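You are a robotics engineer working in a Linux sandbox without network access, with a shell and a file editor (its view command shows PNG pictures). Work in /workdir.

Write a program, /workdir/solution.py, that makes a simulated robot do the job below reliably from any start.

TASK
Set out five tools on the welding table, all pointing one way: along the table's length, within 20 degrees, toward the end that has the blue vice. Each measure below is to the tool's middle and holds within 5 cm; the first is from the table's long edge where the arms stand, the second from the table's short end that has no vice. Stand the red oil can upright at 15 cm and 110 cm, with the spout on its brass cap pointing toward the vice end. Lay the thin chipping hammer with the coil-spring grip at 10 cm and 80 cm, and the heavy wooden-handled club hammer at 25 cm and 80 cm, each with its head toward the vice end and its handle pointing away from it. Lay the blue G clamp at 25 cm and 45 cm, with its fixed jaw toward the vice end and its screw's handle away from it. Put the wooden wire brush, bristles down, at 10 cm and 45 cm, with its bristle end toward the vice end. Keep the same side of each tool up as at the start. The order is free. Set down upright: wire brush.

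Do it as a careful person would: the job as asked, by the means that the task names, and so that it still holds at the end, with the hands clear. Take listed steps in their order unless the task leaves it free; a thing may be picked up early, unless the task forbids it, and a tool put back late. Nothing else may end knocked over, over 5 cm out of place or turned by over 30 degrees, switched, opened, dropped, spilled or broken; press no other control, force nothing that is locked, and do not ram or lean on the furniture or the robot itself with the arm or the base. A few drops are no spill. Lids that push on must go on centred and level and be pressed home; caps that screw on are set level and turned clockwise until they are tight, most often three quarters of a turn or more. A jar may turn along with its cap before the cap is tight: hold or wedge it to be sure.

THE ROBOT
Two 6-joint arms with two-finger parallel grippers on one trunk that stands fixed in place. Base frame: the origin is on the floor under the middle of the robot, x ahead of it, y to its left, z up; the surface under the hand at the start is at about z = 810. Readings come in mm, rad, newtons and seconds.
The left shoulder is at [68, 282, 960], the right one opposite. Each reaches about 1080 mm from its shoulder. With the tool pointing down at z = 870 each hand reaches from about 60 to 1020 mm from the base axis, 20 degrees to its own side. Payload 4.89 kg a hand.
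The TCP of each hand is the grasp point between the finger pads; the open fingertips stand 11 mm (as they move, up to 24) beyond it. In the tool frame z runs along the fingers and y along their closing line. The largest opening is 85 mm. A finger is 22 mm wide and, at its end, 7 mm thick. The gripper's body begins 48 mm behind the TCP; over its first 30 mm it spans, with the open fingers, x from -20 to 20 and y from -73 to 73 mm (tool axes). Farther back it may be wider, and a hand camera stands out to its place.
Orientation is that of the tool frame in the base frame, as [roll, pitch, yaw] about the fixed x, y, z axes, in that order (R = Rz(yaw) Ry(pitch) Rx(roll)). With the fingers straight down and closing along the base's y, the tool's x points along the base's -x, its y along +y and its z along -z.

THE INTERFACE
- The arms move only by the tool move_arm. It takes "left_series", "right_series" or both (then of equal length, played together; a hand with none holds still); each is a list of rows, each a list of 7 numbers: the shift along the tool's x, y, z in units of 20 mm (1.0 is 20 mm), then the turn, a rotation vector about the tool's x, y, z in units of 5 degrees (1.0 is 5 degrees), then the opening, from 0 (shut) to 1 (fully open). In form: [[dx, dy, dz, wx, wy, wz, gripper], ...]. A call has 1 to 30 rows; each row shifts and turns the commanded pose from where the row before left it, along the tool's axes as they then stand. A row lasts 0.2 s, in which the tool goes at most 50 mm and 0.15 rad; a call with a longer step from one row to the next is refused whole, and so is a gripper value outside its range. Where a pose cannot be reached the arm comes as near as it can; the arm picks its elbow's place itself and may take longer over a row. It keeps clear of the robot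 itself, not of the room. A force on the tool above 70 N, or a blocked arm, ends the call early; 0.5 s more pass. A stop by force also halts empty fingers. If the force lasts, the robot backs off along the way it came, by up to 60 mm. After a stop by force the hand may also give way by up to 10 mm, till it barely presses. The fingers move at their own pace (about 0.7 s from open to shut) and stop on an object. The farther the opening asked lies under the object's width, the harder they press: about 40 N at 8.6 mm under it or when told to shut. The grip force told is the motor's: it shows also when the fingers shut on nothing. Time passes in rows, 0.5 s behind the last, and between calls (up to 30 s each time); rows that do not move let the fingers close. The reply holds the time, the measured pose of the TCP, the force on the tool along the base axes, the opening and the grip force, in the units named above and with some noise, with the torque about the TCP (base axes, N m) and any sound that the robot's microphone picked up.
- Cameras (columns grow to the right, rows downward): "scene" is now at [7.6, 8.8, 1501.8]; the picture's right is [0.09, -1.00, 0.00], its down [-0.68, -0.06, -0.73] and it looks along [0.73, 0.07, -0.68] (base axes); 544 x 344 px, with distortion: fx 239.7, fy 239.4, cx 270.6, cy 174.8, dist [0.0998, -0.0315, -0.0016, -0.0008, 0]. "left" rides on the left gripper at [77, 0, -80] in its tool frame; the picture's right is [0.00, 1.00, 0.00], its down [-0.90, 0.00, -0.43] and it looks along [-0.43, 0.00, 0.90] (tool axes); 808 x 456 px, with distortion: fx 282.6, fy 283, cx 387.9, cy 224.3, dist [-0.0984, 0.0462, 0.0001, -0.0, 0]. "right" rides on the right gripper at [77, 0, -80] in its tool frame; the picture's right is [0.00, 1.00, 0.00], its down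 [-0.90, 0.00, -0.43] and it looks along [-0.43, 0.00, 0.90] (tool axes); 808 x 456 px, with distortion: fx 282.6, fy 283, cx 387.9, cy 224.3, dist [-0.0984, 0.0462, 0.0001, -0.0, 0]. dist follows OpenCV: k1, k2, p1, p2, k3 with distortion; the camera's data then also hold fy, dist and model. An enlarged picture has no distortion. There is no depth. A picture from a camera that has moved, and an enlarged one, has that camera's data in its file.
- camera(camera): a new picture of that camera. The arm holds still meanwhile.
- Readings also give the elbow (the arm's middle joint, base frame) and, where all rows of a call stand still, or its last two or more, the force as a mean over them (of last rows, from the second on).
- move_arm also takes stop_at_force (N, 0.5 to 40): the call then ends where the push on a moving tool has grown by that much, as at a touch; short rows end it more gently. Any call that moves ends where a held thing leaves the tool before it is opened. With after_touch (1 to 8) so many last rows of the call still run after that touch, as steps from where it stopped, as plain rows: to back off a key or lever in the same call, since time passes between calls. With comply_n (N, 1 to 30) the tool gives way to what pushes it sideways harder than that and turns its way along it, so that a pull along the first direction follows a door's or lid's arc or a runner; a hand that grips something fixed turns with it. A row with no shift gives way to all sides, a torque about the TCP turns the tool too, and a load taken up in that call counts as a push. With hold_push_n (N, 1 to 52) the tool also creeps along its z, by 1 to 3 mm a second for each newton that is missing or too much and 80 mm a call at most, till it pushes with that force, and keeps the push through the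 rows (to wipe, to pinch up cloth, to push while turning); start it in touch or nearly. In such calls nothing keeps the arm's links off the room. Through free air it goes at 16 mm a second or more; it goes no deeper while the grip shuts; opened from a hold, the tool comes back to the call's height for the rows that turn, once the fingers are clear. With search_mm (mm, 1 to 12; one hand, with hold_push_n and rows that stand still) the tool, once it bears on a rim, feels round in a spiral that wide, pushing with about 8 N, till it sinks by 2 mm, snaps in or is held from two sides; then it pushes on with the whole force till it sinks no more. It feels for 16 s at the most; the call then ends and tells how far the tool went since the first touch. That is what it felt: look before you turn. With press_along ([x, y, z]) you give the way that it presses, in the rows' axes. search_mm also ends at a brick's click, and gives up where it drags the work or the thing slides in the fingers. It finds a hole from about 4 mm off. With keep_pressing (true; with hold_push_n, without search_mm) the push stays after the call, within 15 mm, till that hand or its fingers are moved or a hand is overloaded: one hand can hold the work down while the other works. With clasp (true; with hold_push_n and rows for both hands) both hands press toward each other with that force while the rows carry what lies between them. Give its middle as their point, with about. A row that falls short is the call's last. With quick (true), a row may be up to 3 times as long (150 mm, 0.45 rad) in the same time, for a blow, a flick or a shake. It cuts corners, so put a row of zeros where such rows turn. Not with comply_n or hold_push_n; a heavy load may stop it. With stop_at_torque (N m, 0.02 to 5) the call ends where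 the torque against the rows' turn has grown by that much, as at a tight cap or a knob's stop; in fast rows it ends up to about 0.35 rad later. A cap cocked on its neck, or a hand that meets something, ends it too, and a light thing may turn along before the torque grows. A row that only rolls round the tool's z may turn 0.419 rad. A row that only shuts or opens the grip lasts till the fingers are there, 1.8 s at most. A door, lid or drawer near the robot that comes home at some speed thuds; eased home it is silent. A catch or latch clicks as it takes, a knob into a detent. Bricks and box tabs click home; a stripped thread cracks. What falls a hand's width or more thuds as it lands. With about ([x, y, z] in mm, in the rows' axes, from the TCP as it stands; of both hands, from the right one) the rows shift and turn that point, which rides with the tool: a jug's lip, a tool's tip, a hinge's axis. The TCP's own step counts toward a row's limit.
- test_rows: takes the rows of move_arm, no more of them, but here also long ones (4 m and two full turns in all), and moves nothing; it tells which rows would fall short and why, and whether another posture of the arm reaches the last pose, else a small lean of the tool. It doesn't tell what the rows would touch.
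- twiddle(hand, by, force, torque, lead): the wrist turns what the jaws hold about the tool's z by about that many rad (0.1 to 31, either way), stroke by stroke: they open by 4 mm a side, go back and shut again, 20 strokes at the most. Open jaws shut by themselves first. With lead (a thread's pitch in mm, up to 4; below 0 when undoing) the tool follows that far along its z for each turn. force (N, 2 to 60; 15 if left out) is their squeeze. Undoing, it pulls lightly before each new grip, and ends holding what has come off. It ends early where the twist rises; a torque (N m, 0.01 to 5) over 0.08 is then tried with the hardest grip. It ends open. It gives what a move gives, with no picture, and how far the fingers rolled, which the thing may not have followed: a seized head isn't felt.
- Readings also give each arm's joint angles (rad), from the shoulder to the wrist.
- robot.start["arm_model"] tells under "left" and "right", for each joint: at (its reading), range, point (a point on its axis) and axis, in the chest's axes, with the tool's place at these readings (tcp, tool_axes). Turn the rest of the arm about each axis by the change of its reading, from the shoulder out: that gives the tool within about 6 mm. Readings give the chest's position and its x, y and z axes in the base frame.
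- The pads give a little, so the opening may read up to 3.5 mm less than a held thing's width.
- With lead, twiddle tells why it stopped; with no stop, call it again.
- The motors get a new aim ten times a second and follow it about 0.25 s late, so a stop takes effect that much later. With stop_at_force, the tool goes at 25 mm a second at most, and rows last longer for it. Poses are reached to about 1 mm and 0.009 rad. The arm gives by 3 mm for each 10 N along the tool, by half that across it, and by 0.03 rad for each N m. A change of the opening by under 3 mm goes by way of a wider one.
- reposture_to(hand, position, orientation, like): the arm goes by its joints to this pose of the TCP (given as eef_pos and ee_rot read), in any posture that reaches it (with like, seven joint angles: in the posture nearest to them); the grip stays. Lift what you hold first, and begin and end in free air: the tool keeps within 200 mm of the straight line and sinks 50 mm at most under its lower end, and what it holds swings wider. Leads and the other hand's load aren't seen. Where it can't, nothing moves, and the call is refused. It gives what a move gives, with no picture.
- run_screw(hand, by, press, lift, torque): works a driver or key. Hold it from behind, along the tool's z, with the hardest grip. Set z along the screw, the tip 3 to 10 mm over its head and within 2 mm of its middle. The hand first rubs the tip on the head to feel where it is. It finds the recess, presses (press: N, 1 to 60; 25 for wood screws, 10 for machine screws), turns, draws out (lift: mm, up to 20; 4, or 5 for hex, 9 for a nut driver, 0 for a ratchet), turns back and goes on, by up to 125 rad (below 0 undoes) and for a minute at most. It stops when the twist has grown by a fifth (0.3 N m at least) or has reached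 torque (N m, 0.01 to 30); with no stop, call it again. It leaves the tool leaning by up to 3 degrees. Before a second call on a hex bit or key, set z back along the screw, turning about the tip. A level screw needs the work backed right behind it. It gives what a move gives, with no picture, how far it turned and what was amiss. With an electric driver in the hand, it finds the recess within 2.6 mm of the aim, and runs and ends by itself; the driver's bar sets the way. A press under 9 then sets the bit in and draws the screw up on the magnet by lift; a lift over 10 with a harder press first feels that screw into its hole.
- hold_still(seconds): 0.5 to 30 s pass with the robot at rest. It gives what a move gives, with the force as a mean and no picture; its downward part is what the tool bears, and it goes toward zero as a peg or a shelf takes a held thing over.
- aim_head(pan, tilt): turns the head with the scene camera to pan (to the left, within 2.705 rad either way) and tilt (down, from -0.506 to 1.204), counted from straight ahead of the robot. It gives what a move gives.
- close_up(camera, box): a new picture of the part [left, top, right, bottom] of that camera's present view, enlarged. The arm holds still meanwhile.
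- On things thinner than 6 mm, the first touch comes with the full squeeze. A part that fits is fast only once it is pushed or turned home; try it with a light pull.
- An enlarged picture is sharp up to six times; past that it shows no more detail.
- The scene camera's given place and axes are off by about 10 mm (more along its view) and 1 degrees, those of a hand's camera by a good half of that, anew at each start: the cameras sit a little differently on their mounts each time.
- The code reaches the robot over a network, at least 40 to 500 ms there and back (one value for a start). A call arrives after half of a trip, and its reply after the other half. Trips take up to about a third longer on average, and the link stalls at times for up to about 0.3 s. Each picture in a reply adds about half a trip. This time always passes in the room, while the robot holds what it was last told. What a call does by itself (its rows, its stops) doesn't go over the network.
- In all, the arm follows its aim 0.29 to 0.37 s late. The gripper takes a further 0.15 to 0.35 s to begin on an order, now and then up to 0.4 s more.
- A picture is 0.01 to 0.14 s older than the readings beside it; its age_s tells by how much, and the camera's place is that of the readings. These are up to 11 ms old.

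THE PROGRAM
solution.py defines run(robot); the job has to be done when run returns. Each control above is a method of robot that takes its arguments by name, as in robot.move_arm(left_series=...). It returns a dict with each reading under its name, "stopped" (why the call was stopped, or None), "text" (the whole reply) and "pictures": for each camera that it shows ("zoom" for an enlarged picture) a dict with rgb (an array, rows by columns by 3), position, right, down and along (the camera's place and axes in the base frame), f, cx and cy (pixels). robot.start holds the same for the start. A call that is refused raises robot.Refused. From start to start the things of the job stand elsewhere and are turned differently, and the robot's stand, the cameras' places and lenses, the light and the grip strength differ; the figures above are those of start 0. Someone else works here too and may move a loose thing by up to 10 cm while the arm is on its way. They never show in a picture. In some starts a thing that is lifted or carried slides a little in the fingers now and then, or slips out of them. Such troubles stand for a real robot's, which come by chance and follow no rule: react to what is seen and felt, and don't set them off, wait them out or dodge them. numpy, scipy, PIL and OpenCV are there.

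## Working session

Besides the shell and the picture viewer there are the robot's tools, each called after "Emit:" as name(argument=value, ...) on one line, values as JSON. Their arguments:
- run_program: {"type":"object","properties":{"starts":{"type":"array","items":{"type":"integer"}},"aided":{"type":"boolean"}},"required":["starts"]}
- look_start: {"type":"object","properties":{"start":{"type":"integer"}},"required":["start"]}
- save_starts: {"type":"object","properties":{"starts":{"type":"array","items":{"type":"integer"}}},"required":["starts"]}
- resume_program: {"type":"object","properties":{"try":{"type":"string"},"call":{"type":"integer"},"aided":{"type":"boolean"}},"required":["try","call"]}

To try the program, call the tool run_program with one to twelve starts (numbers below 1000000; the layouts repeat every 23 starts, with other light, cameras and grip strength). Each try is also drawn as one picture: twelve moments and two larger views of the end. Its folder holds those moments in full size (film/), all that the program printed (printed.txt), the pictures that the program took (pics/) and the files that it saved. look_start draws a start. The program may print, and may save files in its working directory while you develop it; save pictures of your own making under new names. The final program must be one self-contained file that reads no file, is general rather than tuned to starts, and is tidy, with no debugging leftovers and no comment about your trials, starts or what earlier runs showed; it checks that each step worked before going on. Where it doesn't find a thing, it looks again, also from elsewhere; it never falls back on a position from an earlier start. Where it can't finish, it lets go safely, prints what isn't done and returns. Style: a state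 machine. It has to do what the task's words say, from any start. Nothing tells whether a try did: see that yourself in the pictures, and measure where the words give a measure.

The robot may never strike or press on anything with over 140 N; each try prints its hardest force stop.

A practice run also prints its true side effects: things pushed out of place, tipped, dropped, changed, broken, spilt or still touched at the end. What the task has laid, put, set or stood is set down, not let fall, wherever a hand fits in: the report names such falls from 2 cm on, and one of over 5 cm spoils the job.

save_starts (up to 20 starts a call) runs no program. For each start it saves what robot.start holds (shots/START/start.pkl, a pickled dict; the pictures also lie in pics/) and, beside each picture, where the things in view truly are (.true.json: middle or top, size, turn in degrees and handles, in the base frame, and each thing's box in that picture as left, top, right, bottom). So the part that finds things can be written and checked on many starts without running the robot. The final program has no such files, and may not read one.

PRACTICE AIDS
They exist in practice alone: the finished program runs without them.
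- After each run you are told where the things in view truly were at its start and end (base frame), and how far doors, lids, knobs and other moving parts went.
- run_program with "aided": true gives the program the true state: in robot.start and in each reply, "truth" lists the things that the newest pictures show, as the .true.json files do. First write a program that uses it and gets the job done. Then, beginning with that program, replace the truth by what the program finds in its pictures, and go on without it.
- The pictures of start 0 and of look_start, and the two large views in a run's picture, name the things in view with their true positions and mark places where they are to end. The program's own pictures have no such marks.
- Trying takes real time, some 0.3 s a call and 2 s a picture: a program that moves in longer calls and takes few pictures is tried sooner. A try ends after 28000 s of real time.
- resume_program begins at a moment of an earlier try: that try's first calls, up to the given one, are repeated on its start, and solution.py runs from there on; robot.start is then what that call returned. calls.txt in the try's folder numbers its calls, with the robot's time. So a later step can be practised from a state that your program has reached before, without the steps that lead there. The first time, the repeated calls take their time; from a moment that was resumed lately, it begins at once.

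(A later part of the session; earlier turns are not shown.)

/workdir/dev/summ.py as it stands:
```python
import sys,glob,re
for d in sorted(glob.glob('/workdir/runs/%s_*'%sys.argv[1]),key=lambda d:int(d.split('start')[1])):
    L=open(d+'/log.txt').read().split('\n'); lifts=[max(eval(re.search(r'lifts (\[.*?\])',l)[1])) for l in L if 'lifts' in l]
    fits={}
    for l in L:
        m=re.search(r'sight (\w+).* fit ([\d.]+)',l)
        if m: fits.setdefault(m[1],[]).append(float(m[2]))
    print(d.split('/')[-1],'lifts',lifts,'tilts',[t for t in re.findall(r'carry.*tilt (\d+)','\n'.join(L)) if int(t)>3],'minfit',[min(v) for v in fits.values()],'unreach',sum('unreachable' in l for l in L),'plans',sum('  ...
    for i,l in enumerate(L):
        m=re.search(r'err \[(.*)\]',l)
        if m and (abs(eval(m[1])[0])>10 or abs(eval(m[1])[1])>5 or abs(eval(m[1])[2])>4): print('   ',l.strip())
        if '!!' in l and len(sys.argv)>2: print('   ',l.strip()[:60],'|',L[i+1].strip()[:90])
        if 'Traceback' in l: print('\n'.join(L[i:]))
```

Emit:
run_program(starts=[11,14,15,17,18,19,1,4,6,8,10,12], aided=true)

```text
start 11: the program ran to its end; ended at 427 s after 156 calls; force stops 0; side effects: none; picture: runs/007_start11/film.png
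truly, at the start (base frame, mm): oil can middle [665.0, -350.0, 903.0], turned -154.0 degrees; welding table top [830.0, -200.0, 810.0], turned -90.0 degrees; chipping hammer middle [720.0, -125.0, 822.0], turned -1.0 degrees; club hammer middle [628.0, 172.0, 830.0], turned -36.0 degrees; g clamp middle [603.0, 411.0, 823.0], turned -152.0 degrees; wire brush middle [891.0, 329.0, 830.0], turned 104.0 degrees; cotton rag middle [580.0, 580.0, 813.0]; stem beam clamp lever middle [860.0, -213.0, 918.0], turned to 0.0 degrees (shut 0.0, open 60.0); stem beam clamp arm middle [860.0, -275.0, 869.0], turned to 0.0 degrees (shut -2.0, open 82.0)
truly, at the end (base frame, mm): oil can middle [583.0, -380.0, 903.0], turned 91.0 degrees; welding table top [830.0, -200.0, 810.0], turned -90.0 degrees; chipping hammer middle [532.0, -84.0, 822.0], turned -90.0 degrees; club hammer middle [682.0, -86.0, 830.0], turned -90.0 degrees; g clamp middle [679.0, 269.0, 823.0], turned -90.0 degrees; wire brush middle [530.0, 266.0, 830.0], turned -90.0 degrees; square offcut middle [550.0, -650.0, 830.0], turned -90.0 degrees; square offcut middle [550.0, -750.0, 830.0], turned -90.0 degrees; cotton rag middle [580.0, 580.0, 813.0]
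truly, parts that move: stem beam clamp lever turns from 0 (shut) to 60 (open) degrees: 0 at the start, 0 to 0 on the way, 0 at the end; stem beam clamp arm turns from -2 (shut) to 82 (open) degrees: 0 at the start, 0 to 0 on the way, 0 at the end; head beam clamp arm turns from -2 (shut) to 82 (open) degrees: 0 at the start, 0 to 0 on the way, 0 at the end; head beam clamp lever turns from 0 (shut) to 60 (open) degrees: 0 at the start, 0 to 0 on the way, 0 at the end; torch trigger slides from 0 (shut) to 5 (open) mm: -0 at the start, -0 to -0 on the way, -0 at the end; earth clamp magnet switch turns from 0 (shut) to 90 (open) degrees: 0 at the start, 0 to 0 on the way, 0 at the end; square end beam clamp arm turns from -2 (shut) to 82 (open) degrees: 0 at the start, 0 to 0 on the way, 0 at the end; square end beam clamp lever turns from 0 (shut) to 60 (open) degrees: 0 at the start, 0 to 0 on the way, 0 at the end
All five tools are set out.

start 14: the program ran to its end; ended at 653 s after 265 calls; force stops 0; side effects: none; picture: runs/007_start14/film.png
truly, at the start (base frame, mm): oil can middle [700.0, -330.0, 903.0], turned 30.0 degrees; welding table top [780.0, -150.0, 810.0], turned -90.0 degrees; chipping hammer middle [653.0, -32.0, 822.0], turned 7.0 degrees; club hammer middle [632.0, 225.0, 830.0], turned -111.0 degrees; g clamp middle [716.0, 491.0, 823.0], turned -157.0 degrees; wire brush middle [915.0, 372.0, 830.0], turned 87.0 degrees; stem beam clamp lever middle [810.0, -163.0, 918.0], turned to 0.0 degrees (shut 0.0, open 60.0); stem beam clamp arm middle [810.0, -225.0, 869.0], turned to 0.0 degrees (shut -2.0, open 82.0); spattered gas nozzle middle [702.0, -412.0, 827.0], turned -120.0 degrees; clamped stem beam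 middle [849.0, -240.0, 830.0], turned 0.0 degrees; cotton rag middle [530.0, 630.0, 813.0]
truly, at the end (base frame, mm): oil can middle [532.0, -333.0, 903.0], turned 89.0 degrees; welding table top [780.0, -150.0, 810.0], turned -90.0 degrees; chipping hammer middle [482.0, -34.0, 822.0], turned -90.0 degrees; club hammer middle [632.0, -36.0, 830.0], turned -90.0 degrees; g clamp middle [632.0, 316.0, 823.0], turned -90.0 degrees; wire brush middle [915.0, 372.0, 830.0], turned 87.0 degrees; square offcut middle [500.0, -600.0, 830.0], turned -90.0 degrees; square offcut middle [500.0, -700.0, 830.0], turned -90.0 degrees; cotton rag middle [530.0, 630.0, 813.0]; thick plate middle [500.0, -850.0, 815.0], turned -90.0 degrees; test plate middle [690.0, -650.0, 812.0], turned -86.0 degrees
truly, parts that move: stem beam clamp lever turns from 0 (shut) to 60 (open) degrees: 0 at the start, 0 to 0 on the way, 0 at the end; stem beam clamp arm turns from -2 (shut) to 82 (open) degrees: 0 at the start, 0 to 0 on the way, 0 at the end; head beam clamp arm turns from -2 (shut) to 82 (open) degrees: 0 at the start, 0 to 0 on the way, 0 at the end; head beam clamp lever turns from 0 (shut) to 60 (open) degrees: 0 at the start, 0 to 0 on the way, 0 at the end; earth clamp magnet switch turns from 0 (shut) to 90 (open) degrees: 0 at the start, 0 to 0 on the way, 0 at the end; torch trigger slides from 0 (shut) to 5 (open) mm: -0 at the start, -0 to -0 on the way, -0 at the end; square end beam clamp arm turns from -2 (shut) to 82 (open) degrees: 0 at the start, 0 to 0 on the way, 0 at the end; square end beam clamp lever turns from 0 (shut) to 60 (open) degrees: 0 at the start, 0 to 0.2 on the way, 0.2 at the end
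wire brush: the hand met something on its way down
wire brush: the hand met something on its way down
wire brush: the hand met something on its way down
wire brush: the hand met something on its way down
wire brush: the hand met something on its way down
wire brush: the hand met something on its way down
wire brush: the hand met something on its way down
wire brush: the hand met something on its way down
wire brush: the hand met something on its way down
wire brush: the hand met something on its way down
Not done: wire brush

start 15: the simulator could not run this start; take another

start 17: the program ran to its end; ended at 409 s after 156 calls; force stops 0; side effects: none; picture: runs/007_start17/film.png
truly, at the start (base frame, mm): oil can middle [750.0, -380.0, 903.0], turned 30.0 degrees; welding table top [830.0, -200.0, 810.0], turned -90.0 degrees; chipping hammer middle [686.0, -101.0, 822.0], turned -124.0 degrees; club hammer middle [637.0, 236.0, 830.0], turned -61.0 degrees; g clamp middle [806.0, 561.0, 823.0], turned 178.0 degrees; wire brush middle [840.0, 205.0, 830.0], turned -95.0 degrees; stem beam clamp lever middle [860.0, -213.0, 918.0], turned to 0.0 degrees (shut 0.0, open 60.0); stem beam clamp arm middle [860.0, -275.0, 869.0], turned to 0.0 degrees (shut -2.0, open 82.0); spattered gas nozzle middle [752.0, -462.0, 827.0], turned -120.0 degrees
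truly, at the end (base frame, mm): oil can middle [579.0, -384.0, 903.0], turned 90.0 degrees; welding table top [830.0, -200.0, 810.0], turned -90.0 degrees; chipping hammer middle [531.0, -81.0, 822.0], turned -90.0 degrees; club hammer middle [681.0, -86.0, 830.0], turned -90.0 degrees; g clamp middle [682.0, 267.0, 823.0], turned -90.0 degrees; wire brush middle [532.0, 269.0, 830.0], turned -90.0 degrees; square offcut middle [550.0, -650.0, 830.0], turned -90.0 degrees; square offcut middle [550.0, -750.0, 830.0], turned -90.0 degrees; cotton rag middle [580.0, 580.0, 813.0]
truly, parts that move: stem beam clamp lever turns from 0 (shut) to 60 (open) degrees: 0 at the start, 0 to 0 on the way, 0 at the end; stem beam clamp arm turns from -2 (shut) to 82 (open) degrees: 0 at the start, 0 to 0 on the way, 0 at the end; head beam clamp arm turns from -2 (shut) to 82 (open) degrees: 0 at the start, 0 to 0 on the way, 0 at the end; head beam clamp lever turns from 0 (shut) to 60 (open) degrees: 0 at the start, 0 to 0 on the way, 0 at the end; torch trigger slides from 0 (shut) to 5 (open) mm: -0 at the start, -0 to -0 on the way, -0 at the end; earth clamp magnet switch turns from 0 (shut) to 90 (open) degrees: 0 at the start, 0 to 0 on the way, 0 at the end; square end beam clamp arm turns from -2 (shut) to 82 (open) degrees: 0 at the start, 0 to 0 on the way, 0 at the end; square end beam clamp lever turns from 0 (shut) to 60 (open) degrees: 0 at the start, 0 to 0 on the way, 0 at the end
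All five tools are set out.

start 18: the program ran to its end; ended at 414 s after 156 calls; force stops 0; side effects: none; picture: runs/007_start18/film.png
truly, at the start (base frame, mm): oil can middle [491.0, -264.0, 903.0], turned 156.0 degrees; welding table top [730.0, -200.0, 810.0], turned -90.0 degrees; chipping hammer middle [741.0, -96.0, 822.0], turned -171.0 degrees; club hammer middle [570.0, 164.0, 830.0], turned -49.0 degrees; g clamp middle [735.0, 523.0, 823.0], turned -130.0 degrees; wire brush middle [800.0, 250.0, 830.0], turned -115.0 degrees; stem beam clamp lever middle [760.0, -213.0, 918.0], turned to 0.0 degrees (shut 0.0, open 60.0); stem beam clamp arm middle [760.0, -275.0, 869.0], turned to 0.0 degrees (shut -2.0, open 82.0); clamped stem beam middle [799.0, -290.0, 830.0], turned 0.0 degrees; spattered gas nozzle middle [652.0, -462.0, 827.0], turned -120.0 degrees; spare gas nozzle middle [820.0, 70.0, 836.0], turned -90.0 degrees
truly, at the end (base frame, mm): oil can middle [481.0, -381.0, 903.0], turned 90.0 degrees; welding table top [730.0, -200.0, 810.0], turned -90.0 degrees; chipping hammer middle [434.0, -85.0, 822.0], turned -90.0 degrees; club hammer middle [582.0, -87.0, 830.0], turned -90.0 degrees; g clamp middle [583.0, 268.0, 823.0], turned -90.0 degrees; wire brush middle [432.0, 267.0, 830.0], turned -90.0 degrees; square offcut middle [450.0, -650.0, 830.0], turned -90.0 degrees; square offcut middle [450.0, -750.0, 830.0], turned -90.0 degrees; cotton rag middle [480.0, 580.0, 813.0]; test plate middle [640.0, -700.0, 812.0], turned -86.0 degrees; spattered gas nozzle middle [652.0, -462.0, 827.0], turned -120.0 degrees; torch trigger middle [711.0, -607.0, 827.0], slid to -0.0 (shut 0.0, open 5.0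); welding torch middle [707.0, -605.0, 827.0], turned -120.0 degrees
truly, parts that move: stem beam clamp lever turns from 0 (shut) to 60 (open) degrees: 0 at the start, 0 to 0 on the way, 0 at the end; stem beam clamp arm turns from -2 (shut) to 82 (open) degrees: 0 at the start, 0 to 0 on the way, 0 at the end; torch trigger slides from 0 (shut) to 5 (open) mm: -0 at the start, -0 to -0 on the way, -0 at the end; head beam clamp arm turns from -2 (shut) to 82 (open) degrees: 0 at the start, 0 to 0 on the way, 0 at the end; head beam clamp lever turns from 0 (shut) to 60 (open) degrees: 0 at the start, 0 to 0 on the way, 0 at the end; square end beam clamp lever turns from 0 (shut) to 60 (open) degrees: 0 at the start, 0 to 0 on the way, 0 at the end; square end beam clamp arm turns from -2 (shut) to 82 (open) degrees: 0 at the start, 0 to 0 on the way, 0 at the end; earth clamp magnet switch turns from 0 (shut) to 90 (open) degrees: 0 at the start, 0 to 0 on the way, 0 at the end
All five tools are set out.

start 19: the program ran to its end; ended at 473 s after 171 calls; force stops 0; side effects: none; picture: runs/007_start19/film.png
truly, at the start (base frame, mm): oil can middle [662.0, -304.0, 903.0], turned -4.0 degrees; welding table top [830.0, -250.0, 810.0], turned -90.0 degrees; chipping hammer middle [758.0, -123.0, 822.0], turned 172.0 degrees; club hammer middle [710.0, 30.0, 830.0], turned 0.0 degrees; g clamp middle [798.0, 572.0, 823.0], turned 103.0 degrees; wire brush middle [823.0, 251.0, 830.0], turned -93.0 degrees; stem beam clamp lever middle [860.0, -263.0, 918.0], turned to 0.0 degrees (shut 0.0, open 60.0); stem beam clamp arm middle [860.0, -325.0, 869.0], turned to 0.0 degrees (shut -2.0, open 82.0); clamped stem beam middle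 [899.0, -340.0, 830.0], turned 0.0 degrees; spattered gas nozzle middle [752.0, -512.0, 827.0], turned -120.0 degrees; cotton rag middle [580.0, 530.0, 813.0]; head beam clamp arm middle [1035.0, -260.0, 869.0], turned to 0.0 degrees (shut -2.0, open 82.0); spare gas nozzle middle [920.0, 20.0, 836.0], turned -90.0 degrees; clamped head beam middle [1020.0, -330.0, 830.0], turned -90.0 degrees
truly, at the end (base frame, mm): oil can middle [579.0, -431.0, 903.0], turned 90.0 degrees; welding table top [830.0, -250.0, 810.0], turned -90.0 degrees; chipping hammer middle [529.0, -131.0, 822.0], turned -90.0 degrees; club hammer middle [678.0, -132.0, 830.0], turned -90.0 degrees; g clamp middle [679.0, 222.0, 823.0], turned -90.0 degrees; wire brush middle [530.0, 219.0, 830.0], turned -90.0 degrees; square offcut middle [550.0, -700.0, 830.0], turned -90.0 degrees; cotton rag middle [580.0, 530.0, 813.0]; square offcut middle [550.0, -800.0, 830.0], turned -90.0 degrees
truly, parts that move: stem beam clamp lever turns from 0 (shut) to 60 (open) degrees: 0 at the start, 0 to 0 on the way, 0 at the end; stem beam clamp arm turns from -2 (shut) to 82 (open) degrees: 0 at the start, 0 to 0 on the way, 0 at the end; head beam clamp arm turns from -2 (shut) to 82 (open) degrees: 0 at the start, 0 to 0 on the way, 0 at the end; head beam clamp lever turns from 0 (shut) to 60 (open) degrees: 0 at the start, 0 to 0 on the way, 0 at the end; torch trigger slides from 0 (shut) to 5 (open) mm: -0 at the start, -0 to -0 on the way, -0 at the end; earth clamp magnet switch turns from 0 (shut) to 90 (open) degrees: 0 at the start, 0 to 0 on the way, 0 at the end; square end beam clamp arm turns from -2 (shut) to 82 (open) degrees: 0 at the start, 0 to 0 on the way, 0 at the end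; square end beam clamp lever turns from 0 (shut) to 60 (open) degrees: 0 at the start, 0 to 0 on the way, 0 at the end
club hammer: no longer seen between the fingers
All five tools are set out.

start 1: the program ran to its end; ended at 456 s after 156 calls; force stops 0; side effects: none; picture: runs/007_start1/film.png
truly, at the start (base frame, mm): oil can middle [778.0, -323.0, 903.0], turned -6.0 degrees; welding table top [780.0, -150.0, 810.0], turned -90.0 degrees; chipping hammer middle [745.0, -59.0, 822.0], turned -159.0 degrees; club hammer middle [660.0, 130.0, 830.0], turned 0.0 degrees; g clamp middle [792.0, 678.0, 823.0], turned -172.0 degrees; wire brush middle [850.0, 300.0, 830.0], turned -115.0 degrees; stem beam clamp lever middle [810.0, -163.0, 918.0], turned to 0.0 degrees (shut 0.0, open 60.0); cotton rag middle [530.0, 630.0, 813.0]; stem beam clamp arm middle [810.0, -225.0, 869.0], turned to 0.0 degrees (shut -2.0, open 82.0); spattered gas nozzle middle [702.0, -412.0, 827.0], turned -120.0 degrees; clamped stem beam middle [849.0, -240.0, 830.0], turned 0.0 degrees
truly, at the end (base frame, mm): oil can middle [532.0, -334.0, 903.0], turned 91.0 degrees; welding table top [780.0, -150.0, 810.0], turned -90.0 degrees; chipping hammer middle [483.0, -35.0, 822.0], turned -90.0 degrees; club hammer middle [633.0, -37.0, 830.0], turned -90.0 degrees; g clamp middle [633.0, 316.0, 823.0], turned -90.0 degrees; wire brush middle [481.0, 317.0, 830.0], turned -90.0 degrees; square offcut middle [500.0, -600.0, 830.0], turned -90.0 degrees; square offcut middle [500.0, -700.0, 830.0], turned -90.0 degrees; cotton rag middle [530.0, 630.0, 813.0]; thick plate middle [500.0, -850.0, 815.0], turned -90.0 degrees; test plate middle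 [690.0, -650.0, 812.0], turned -86.0 degrees
truly, parts that move: stem beam clamp lever turns from 0 (shut) to 60 (open) degrees: 0 at the start, 0 to 0 on the way, 0 at the end; stem beam clamp arm turns from -2 (shut) to 82 (open) degrees: 0 at the start, 0 to 0 on the way, 0 at the end; head beam clamp arm turns from -2 (shut) to 82 (open) degrees: 0 at the start, 0 to 0 on the way, 0 at the end; head beam clamp lever turns from 0 (shut) to 60 (open) degrees: 0 at the start, 0 to 0 on the way, 0 at the end; earth clamp magnet switch turns from 0 (shut) to 90 (open) degrees: 0 at the start, 0 to 0 on the way, 0 at the end; torch trigger slides from 0 (shut) to 5 (open) mm: -0 at the start, -0 to -0 on the way, -0 at the end; square end beam clamp arm turns from -2 (shut) to 82 (open) degrees: 0 at the start, 0 to 0 on the way, 0 at the end; square end beam clamp lever turns from 0 (shut) to 60 (open) degrees: 0 at the start, 0 to 0 on the way, 0 at the end
All five tools are set out.

start 4: the program ran to its end; ended at 480 s after 187 calls; force stops 0; side effects: none; picture: runs/007_start4/film.png
truly, at the start (base frame, mm): oil can middle [700.0, -330.0, 903.0], turned 30.0 degrees; welding table top [780.0, -150.0, 810.0], turned -90.0 degrees; chipping hammer middle [761.0, -65.0, 822.0], turned 153.0 degrees; club hammer middle [660.0, 130.0, 830.0], turned 0.0 degrees; g clamp middle [543.0, 467.0, 823.0], turned -8.0 degrees; wire brush middle [850.0, 300.0, 830.0], turned -115.0 degrees; stem beam clamp lever middle [810.0, -163.0, 918.0], turned to 0.0 degrees (shut 0.0, open 60.0); stem beam clamp arm middle [810.0, -225.0, 869.0], turned to 0.0 degrees (shut -2.0, open 82.0); cotton rag middle [530.0, 630.0, 813.0]; clamped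 stem beam middle [849.0, -240.0, 830.0], turned 0.0 degrees; spattered gas nozzle middle [702.0, -412.0, 827.0], turned -120.0 degrees; square end beam middle [970.0, 283.0, 830.0], turned -90.0 degrees; spare gas nozzle middle [870.0, 120.0, 836.0], turned -90.0 degrees; square end beam clamp arm middle [985.0, 210.0, 869.0], turned to 0.0 degrees (shut -2.0, open 82.0)
truly, at the end (base frame, mm): oil can middle [532.0, -331.0, 903.0], turned 90.0 degrees; welding table top [780.0, -150.0, 810.0], turned -90.0 degrees; chipping hammer middle [482.0, -31.0, 822.0], turned -90.0 degrees; club hammer middle [630.0, -36.0, 830.0], turned -90.0 degrees; g clamp middle [632.0, 320.0, 823.0], turned -90.0 degrees; wire brush middle [482.0, 316.0, 830.0], turned -90.0 degrees; square offcut middle [500.0, -600.0, 830.0], turned -90.0 degrees; square offcut middle [500.0, -700.0, 830.0], turned -90.0 degrees; cotton rag middle [530.0, 630.0, 813.0]; thick plate middle [500.0, -850.0, 815.0], turned -90.0 degrees; test plate middle [690.0, -650.0, 812.0], turned -86.0 degrees
truly, parts that move: stem beam clamp lever turns from 0 (shut) to 60 (open) degrees: 0 at the start, 0 to 0 on the way, 0 at the end; stem beam clamp arm turns from -2 (shut) to 82 (open) degrees: 0 at the start, 0 to 0 on the way, 0 at the end; square end beam clamp arm turns from -2 (shut) to 82 (open) degrees: 0 at the start, 0 to 0 on the way, 0 at the end; head beam clamp arm turns from -2 (shut) to 82 (open) degrees: 0 at the start, 0 to 0 on the way, 0 at the end; head beam clamp lever turns from 0 (shut) to 60 (open) degrees: 0 at the start, 0 to 0 on the way, 0 at the end; earth clamp magnet switch turns from 0 (shut) to 90 (open) degrees: 0 at the start, 0 to 0 on the way, 0 at the end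; torch trigger slides from 0 (shut) to 5 (open) mm: -0 at the start, -0 to -0 on the way, -0 at the end; square end beam clamp lever turns from 0 (shut) to 60 (open) degrees: 0 at the start, 0 to 0 on the way, 0 at the end
chipping hammer: stopped in row 8 (right hand): the held thing left the tool; the commanded pose is now the measured one
club hammer: no longer seen between the fingers
All five tools are set out.

start 6: the simulator could not run this start; take another

start 8: the program ran to its end; ended at 596 s after 210 calls; force stops 0; side effects: none; picture: runs/007_start8/film.png
truly, at the start (base frame, mm): oil can middle [623.0, -333.0, 903.0], turned 32.0 degrees; welding table top [780.0, -250.0, 810.0], turned -90.0 degrees; chipping hammer middle [735.0, -118.0, 822.0], turned 0.0 degrees; club hammer middle [571.0, 157.0, 830.0], turned -13.0 degrees; g clamp middle [614.0, 407.0, 823.0], turned -2.0 degrees; wire brush middle [791.0, 347.0, 830.0], turned 85.0 degrees; cotton rag middle [530.0, 530.0, 813.0]; stem beam clamp lever middle [810.0, -263.0, 918.0], turned to 0.0 degrees (shut 0.0, open 60.0); stem beam clamp arm middle [810.0, -325.0, 869.0], turned to 0.0 degrees (shut -2.0, open 82.0); square end beam middle [970.0, 183.0, 830.0], turned -90.0 degrees; spattered gas nozzle middle [702.0, -512.0, 827.0], turned -120.0 degrees; square end beam clamp arm middle [985.0, 110.0, 869.0], turned to 0.0 degrees (shut -2.0, open 82.0); spare gas nozzle middle [870.0, 20.0, 836.0], turned -90.0 degrees; clamped stem beam middle [849.0, -340.0, 830.0], turned 0.0 degrees
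truly, at the end (base frame, mm): oil can middle [530.0, -435.0, 903.0], turned 90.0 degrees; welding table top [780.0, -250.0, 810.0], turned -90.0 degrees; chipping hammer middle [481.0, -132.0, 822.0], turned -90.0 degrees; club hammer middle [632.0, -134.0, 830.0], turned -91.0 degrees; g clamp middle [632.0, 219.0, 823.0], turned -90.0 degrees; wire brush middle [482.0, 221.0, 830.0], turned -90.0 degrees; square offcut middle [500.0, -700.0, 830.0], turned -90.0 degrees; cotton rag middle [530.0, 531.0, 813.0]; square offcut middle [500.0, -800.0, 830.0], turned -90.0 degrees; spattered gas nozzle middle [702.0, -512.0, 827.0], turned -120.0 degrees; test plate middle [690.0, -750.0, 812.0], turned -86.0 degrees
truly, parts that move: stem beam clamp lever turns from 0 (shut) to 60 (open) degrees: 0 at the start, 0 to 0 on the way, 0 at the end; stem beam clamp arm turns from -2 (shut) to 82 (open) degrees: 0 at the start, 0 to 0 on the way, 0 at the end; square end beam clamp arm turns from -2 (shut) to 82 (open) degrees: 0 at the start, 0 to 0 on the way, 0 at the end; head beam clamp arm turns from -2 (shut) to 82 (open) degrees: 0 at the start, 0 to 0 on the way, 0 at the end; head beam clamp lever turns from 0 (shut) to 60 (open) degrees: 0 at the start, 0 to 0 on the way, 0 at the end; square end beam clamp lever turns from 0 (shut) to 60 (open) degrees: 0 at the start, 0 to 0 on the way, 0 at the end; earth clamp magnet switch turns from 0 (shut) to 90 (open) degrees: 0 at the start, 0 to 0 on the way, 0 at the end; torch trigger slides from 0 (shut) to 5 (open) mm: -0 at the start, -0 to -0 on the way, -0 at the end
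oil can: the fingers stand at 18 mm, not at its 40 mm
G clamp: the fingers stand at 0 mm, not at its 22 mm
G clamp: the fingers stand at 0 mm, not at its 22 mm
All five tools are set out.

start 10: the program ran to its end; ended at 446 s after 156 calls; force stops 0; side effects: none; picture: runs/007_start10/film.png
truly, at the start (base frame, mm): oil can middle [750.0, -380.0, 903.0], turned 30.0 degrees; welding table top [830.0, -200.0, 810.0], turned -90.0 degrees; chipping hammer middle [770.0, -114.0, 822.0], turned -170.0 degrees; club hammer middle [665.0, 146.0, 830.0], turned -13.0 degrees; g clamp middle [874.0, 533.0, 823.0], turned 40.0 degrees; wire brush middle [937.0, 252.0, 830.0], turned 92.0 degrees; stem beam clamp lever middle [860.0, -213.0, 918.0], turned to 0.0 degrees (shut 0.0, open 60.0); stem beam clamp arm middle [860.0, -275.0, 869.0], turned to 0.0 degrees (shut -2.0, open 82.0); spare gas nozzle middle [920.0, 70.0, 836.0], turned -90.0 degrees; spattered gas nozzle middle [752.0, -462.0, 827.0], turned -120.0 degrees; cotton rag middle [580.0, 580.0, 813.0]; clamped stem beam middle [899.0, -290.0, 830.0], turned 0.0 degrees
truly, at the end (base frame, mm): oil can middle [581.0, -385.0, 903.0], turned 89.0 degrees; welding table top [830.0, -200.0, 810.0], turned -90.0 degrees; chipping hammer middle [532.0, -81.0, 822.0], turned -90.0 degrees; club hammer middle [681.0, -86.0, 830.0], turned -90.0 degrees; g clamp middle [682.0, 269.0, 823.0], turned -90.0 degrees; wire brush middle [533.0, 265.0, 830.0], turned -91.0 degrees; square offcut middle [550.0, -650.0, 830.0], turned -90.0 degrees; square offcut middle [550.0, -750.0, 830.0], turned -90.0 degrees; cotton rag middle [580.0, 580.0, 813.0]
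truly, parts that move: stem beam clamp lever turns from 0 (shut) to 60 (open) degrees: 0 at the start, 0 to 0 on the way, 0 at the end; stem beam clamp arm turns from -2 (shut) to 82 (open) degrees: 0 at the start, 0 to 0 on the way, 0 at the end; head beam clamp arm turns from -2 (shut) to 82 (open) degrees: 0 at the start, 0 to 0 on the way, 0 at the end; head beam clamp lever turns from 0 (shut) to 60 (open) degrees: 0 at the start, 0 to 0 on the way, 0 at the end; torch trigger slides from 0 (shut) to 5 (open) mm: -0 at the start, -0 to -0 on the way, -0 at the end; earth clamp magnet switch turns from 0 (shut) to 90 (open) degrees: 0 at the start, 0 to 0 on the way, 0 at the end; square end beam clamp arm turns from -2 (shut) to 82 (open) degrees: 0 at the start, 0 to 0 on the way, 0 at the end; square end beam clamp lever turns from 0 (shut) to 60 (open) degrees: 0 at the start, 0 to 0 on the way, 0 at the end
All five tools are set out.

start 12: the program ran to its end; ended at 440 s after 168 calls; force stops 0; side effects: none; picture: runs/007_start12/film.png
truly, at the start (base frame, mm): oil can middle [415.0, -499.0, 903.0], turned -54.0 degrees; welding table top [730.0, -250.0, 810.0], turned -90.0 degrees; chipping hammer middle [750.0, -145.0, 822.0], turned 172.0 degrees; club hammer middle [478.0, 56.0, 830.0], turned -61.0 degrees; g clamp middle [666.0, 505.0, 823.0], turned 136.0 degrees; wire brush middle [776.0, 230.0, 830.0], turned 79.0 degrees; square offcut middle [450.0, -700.0, 830.0], turned -90.0 degrees; square offcut middle [450.0, -800.0, 830.0], turned -90.0 degrees; thick plate middle [450.0, -950.0, 815.0], turned -90.0 degrees; cotton rag middle [480.0, 530.0, 813.0]; square end beam middle [920.0, 183.0, 830.0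], turned -90.0 degrees; square end beam clamp arm middle [935.0, 110.0, 869.0], turned to 0.0 degrees (shut -2.0, open 82.0); test plate middle [640.0, -750.0, 812.0], turned -86.0 degrees; spare gas nozzle middle [820.0, 20.0, 836.0], turned -90.0 degrees; square end beam clamp lever middle [997.0, 110.0, 918.0], turned to 0.0 degrees (shut 0.0, open 60.0)
truly, at the end (base frame, mm): oil can middle [480.0, -434.0, 903.0], turned 90.0 degrees; welding table top [730.0, -250.0, 810.0], turned -90.0 degrees; chipping hammer middle [431.0, -133.0, 822.0], turned -90.0 degrees; club hammer middle [580.0, -135.0, 830.0], turned -90.0 degrees; g clamp middle [581.0, 219.0, 823.0], turned -90.0 degrees; wire brush middle [432.0, 214.0, 830.0], turned -90.0 degrees; square offcut middle [450.0, -700.0, 830.0], turned -90.0 degrees; cotton rag middle [480.0, 530.0, 813.0]; square offcut middle [450.0, -800.0, 830.0], turned -90.0 degrees; spattered gas nozzle middle [652.0, -512.0, 827.0], turned -120.0 degrees; test plate middle [640.0, -750.0, 812.0], turned -86.0 degrees; torch trigger middle [711.0, -657.0, 827.0], slid to -0.0 (shut 0.0, open 5.0); welding torch middle [707.0, -655.0, 827.0], turned -120.0 degrees
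truly, parts that move: square end beam clamp arm turns from -2 (shut) to 82 (open) degrees: 0 at the start, 0 to 0 on the way, 0 at the end; square end beam clamp lever turns from 0 (shut) to 60 (open) degrees: 0 at the start, 0 to 0 on the way, 0 at the end; torch trigger slides from 0 (shut) to 5 (open) mm: -0 at the start, -0 to -0 on the way, -0 at the end; stem beam clamp lever turns from 0 (shut) to 60 (open) degrees: 0 at the start, 0 to 0 on the way, 0 at the end; stem beam clamp arm turns from -2 (shut) to 82 (open) degrees: 0 at the start, 0 to 0 on the way, 0 at the end; head beam clamp lever turns from 0 (shut) to 60 (open) degrees: 0 at the start, 0 to 0 on the way, 0 at the end; head beam clamp arm turns from -2 (shut) to 82 (open) degrees: 0 at the start, 0 to 0 on the way, 0 at the end; earth clamp magnet switch turns from 0 (shut) to 90 (open) degrees: 0 at the start, 0 to 0 on the way, 0 at the end
chipping hammer: no longer seen between the fingers
All five tools are set out.
```

```bash
cd /workdir; ls runs | grep 007; ls runs/007_start15 runs/007_start6 2>&1 | head; python dev/summ.py 007 v; grep -E "plan wire|descend wire|unreach" runs/007_start14/log.txt | cut -c1-170 | head -30
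```

```text
007_start1
007_start10
007_start11
007_start12
007_start14
007_start15
007_start17
007_start18
007_start19
007_start4
007_start6
007_start8
runs/007_start15:
pics
printed.txt
solution.py

runs/007_start6:
pics
printed.txt
solution.py
007_start1 lifts [29, 29, 62, 22, 22] tilts [] minfit [0.47, 0.58, 0.88, 0.67, 0.7] unreach 0 plans 5
    #22 sight chipping hammer [734, -61, -159] fit 0.58 share 0.50 err [11, -2, 0]
007_start4 lifts [42, 22, 22, 29, 22, 49] tilts ['6'] minfit [0.54, 0.57, 0.86, 0.59, 0.73] unreach 0 plans 7
    !! stopped in row 8 (right hand): the held thing left the to | 177.7 carry chipping hammer pose [645, -56, 858, -4, 0, 0] open 0.0 grip 27 F [1.4, -0.4, 
    !! no longer seen between the fingers | 265.6 descend club hammer pose [725, 126, 882, 0, 0, 0] open 56.3 grip 0 F [-0.9, -0.4, 0.
 167.9 plan wire brush left flip 0 shift 0 open 55 lean 0.00 0.00 from [915, 371, 87] to [482, 317, -90] (11s)
 192.7 descend wire brush pose [918, 406, 870, 87, 0, 0] open 55.3 grip 0 F [-1.0, 0.2, 1.1] tilt 0 (18s)
 200.0 plan wire brush left flip 3 shift -15 open 42 lean 0.00 0.00 from [915, 372, -273] to [482, 317, -90] (2s)
 225.9 descend wire brush pose [919, 390, 866, -93, 0, 0] open 42.1 grip 0 F [-0.6, 0.6, -0.6] tilt 0 (19s)
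 233.5 plan wire brush left flip 0 shift 0 open 55 lean 0.00 0.00 from [915, 370, 87] to [482, 317, -90] (3s)
 259.1 descend wire brush pose [918, 403, 870, 87, 0, 0] open 55.1 grip 1 F [0.3, 0.1, 1.7] tilt 0 (17s)
 266.7 plan wire brush left flip 3 shift -15 open 42 lean 0.00 0.00 from [916, 373, -273] to [482, 317, -90] (3s)
 293.4 descend wire brush pose [917, 388, 866, -93, 0, 0] open 42.3 grip 0 F [-1.1, 0.4, -0.1] tilt 0 (16s)
 301.2 plan wire brush left flip 0 shift 0 open 55 lean 0.00 0.00 from [916, 372, 87] to [482, 317, -90] (3s)
 327.2 descend wire brush pose [918, 404, 870, 86, 0, 0] open 55.3 grip 0 F [-0.8, -0.8, 0.3] tilt 0 (16s)
 335.0 plan wire brush left flip 3 shift -15 open 42 lean 0.00 0.00 from [915, 372, -273] to [482, 317, -90] (3s)
 361.5 descend wire brush pose [917, 390, 866, -93, 0, 0] open 42.1 grip 0 F [-0.7, -0.2, 1.4] tilt 0 (19s)
 369.0 plan wire brush left flip 0 shift 0 open 55 lean 0.00 0.00 from [915, 370, 87] to [482, 317, -90] (3s)
 394.9 descend wire brush pose [917, 404, 870, 87, 0, 0] open 54.7 grip 0 F [-0.9, 0.3, 1.7] tilt 0 (17s)
 402.6 plan wire brush left flip 3 shift 30 open 42 lean 0.00 0.00 from [916, 372, -273] to [482, 317, -90] (3s)
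 428.7 descend wire brush pose [920, 435, 866, -93, 0, 0] open 42.3 grip 0 F [-0.7, -0.7, 0.0] tilt 0 (19s)
 436.5 plan wire brush left flip 0 shift 0 open 55 lean 0.00 0.00 from [916, 371, 87] to [482, 317, -90] (3s)
 462.1 descend wire brush pose [918, 403, 870, 86, 0, 0] open 55.2 grip 0 F [-0.5, -0.3, 1.4] tilt 0 (16s)
 469.8 plan wire brush left flip 3 shift -15 open 42 lean 0.00 0.00 from [916, 373, -273] to [482, 317, -90] (3s)
 495.6 descend wire brush pose [918, 388, 866, -93, 0, 0] open 42.5 grip 0 F [-0.7, -0.8, 0.5] tilt 0 (15s)Traceback (most recent call last):
  File "/workdir/dev/summ.py", line 3, in <module>
    L=open(d+'/log.txt').read().split('\n'); lifts=[max(eval(re.search(r'lifts (\[.*?\])',l)[1])) for l in L if 'lifts' in l]
      ~~~~^^^^^^^^^^^^^^
FileNotFoundError: [Errno 2] No such file or directory: '/workdir/runs/007_start6/log.txt'
```

```bash
cd /workdir && ls && ls src dev runs runs/007 && wc -l src/*.py && cat src/a_base.py src/b_tools.py
```

```text
dev
pics
runs
shots
solution.py
src
start0
dev:
build.sh
data.py
dump.py
harness.py
lib0.py
m0.png
m1.png
meas.py
mkcache.py
mos.py
proto.py
summ.py
t_avg.py
t_avg2.py
t_cal.py
t_col.py
t_glob.py
t_h.py
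t_loc.py
t_locr.py
t_meas.py
t_show.py
t_sweep.py
t_tab.py
t_v.py
vis.py

runs:
002_start0
003_start0
004_start0
004_start1
005_start10
005_start12
005_start13
005_start16
005_start2
005_start3
005_start4
005_start5
005_start6
005_start7
005_start8
005_start9
006_start7
006_start9
007_start1
007_start10
007_start11
007_start12
007_start14
007_start15
007_start17
007_start18
007_start19
007_start4
007_start6
007_start8

src:
a_base.py
b_tools.py
c_view.py
d_find.py
e_table.py
f_arm.py
g_plan.py
h_job.pyls: cannot access 'runs/007': No such file or directory
```

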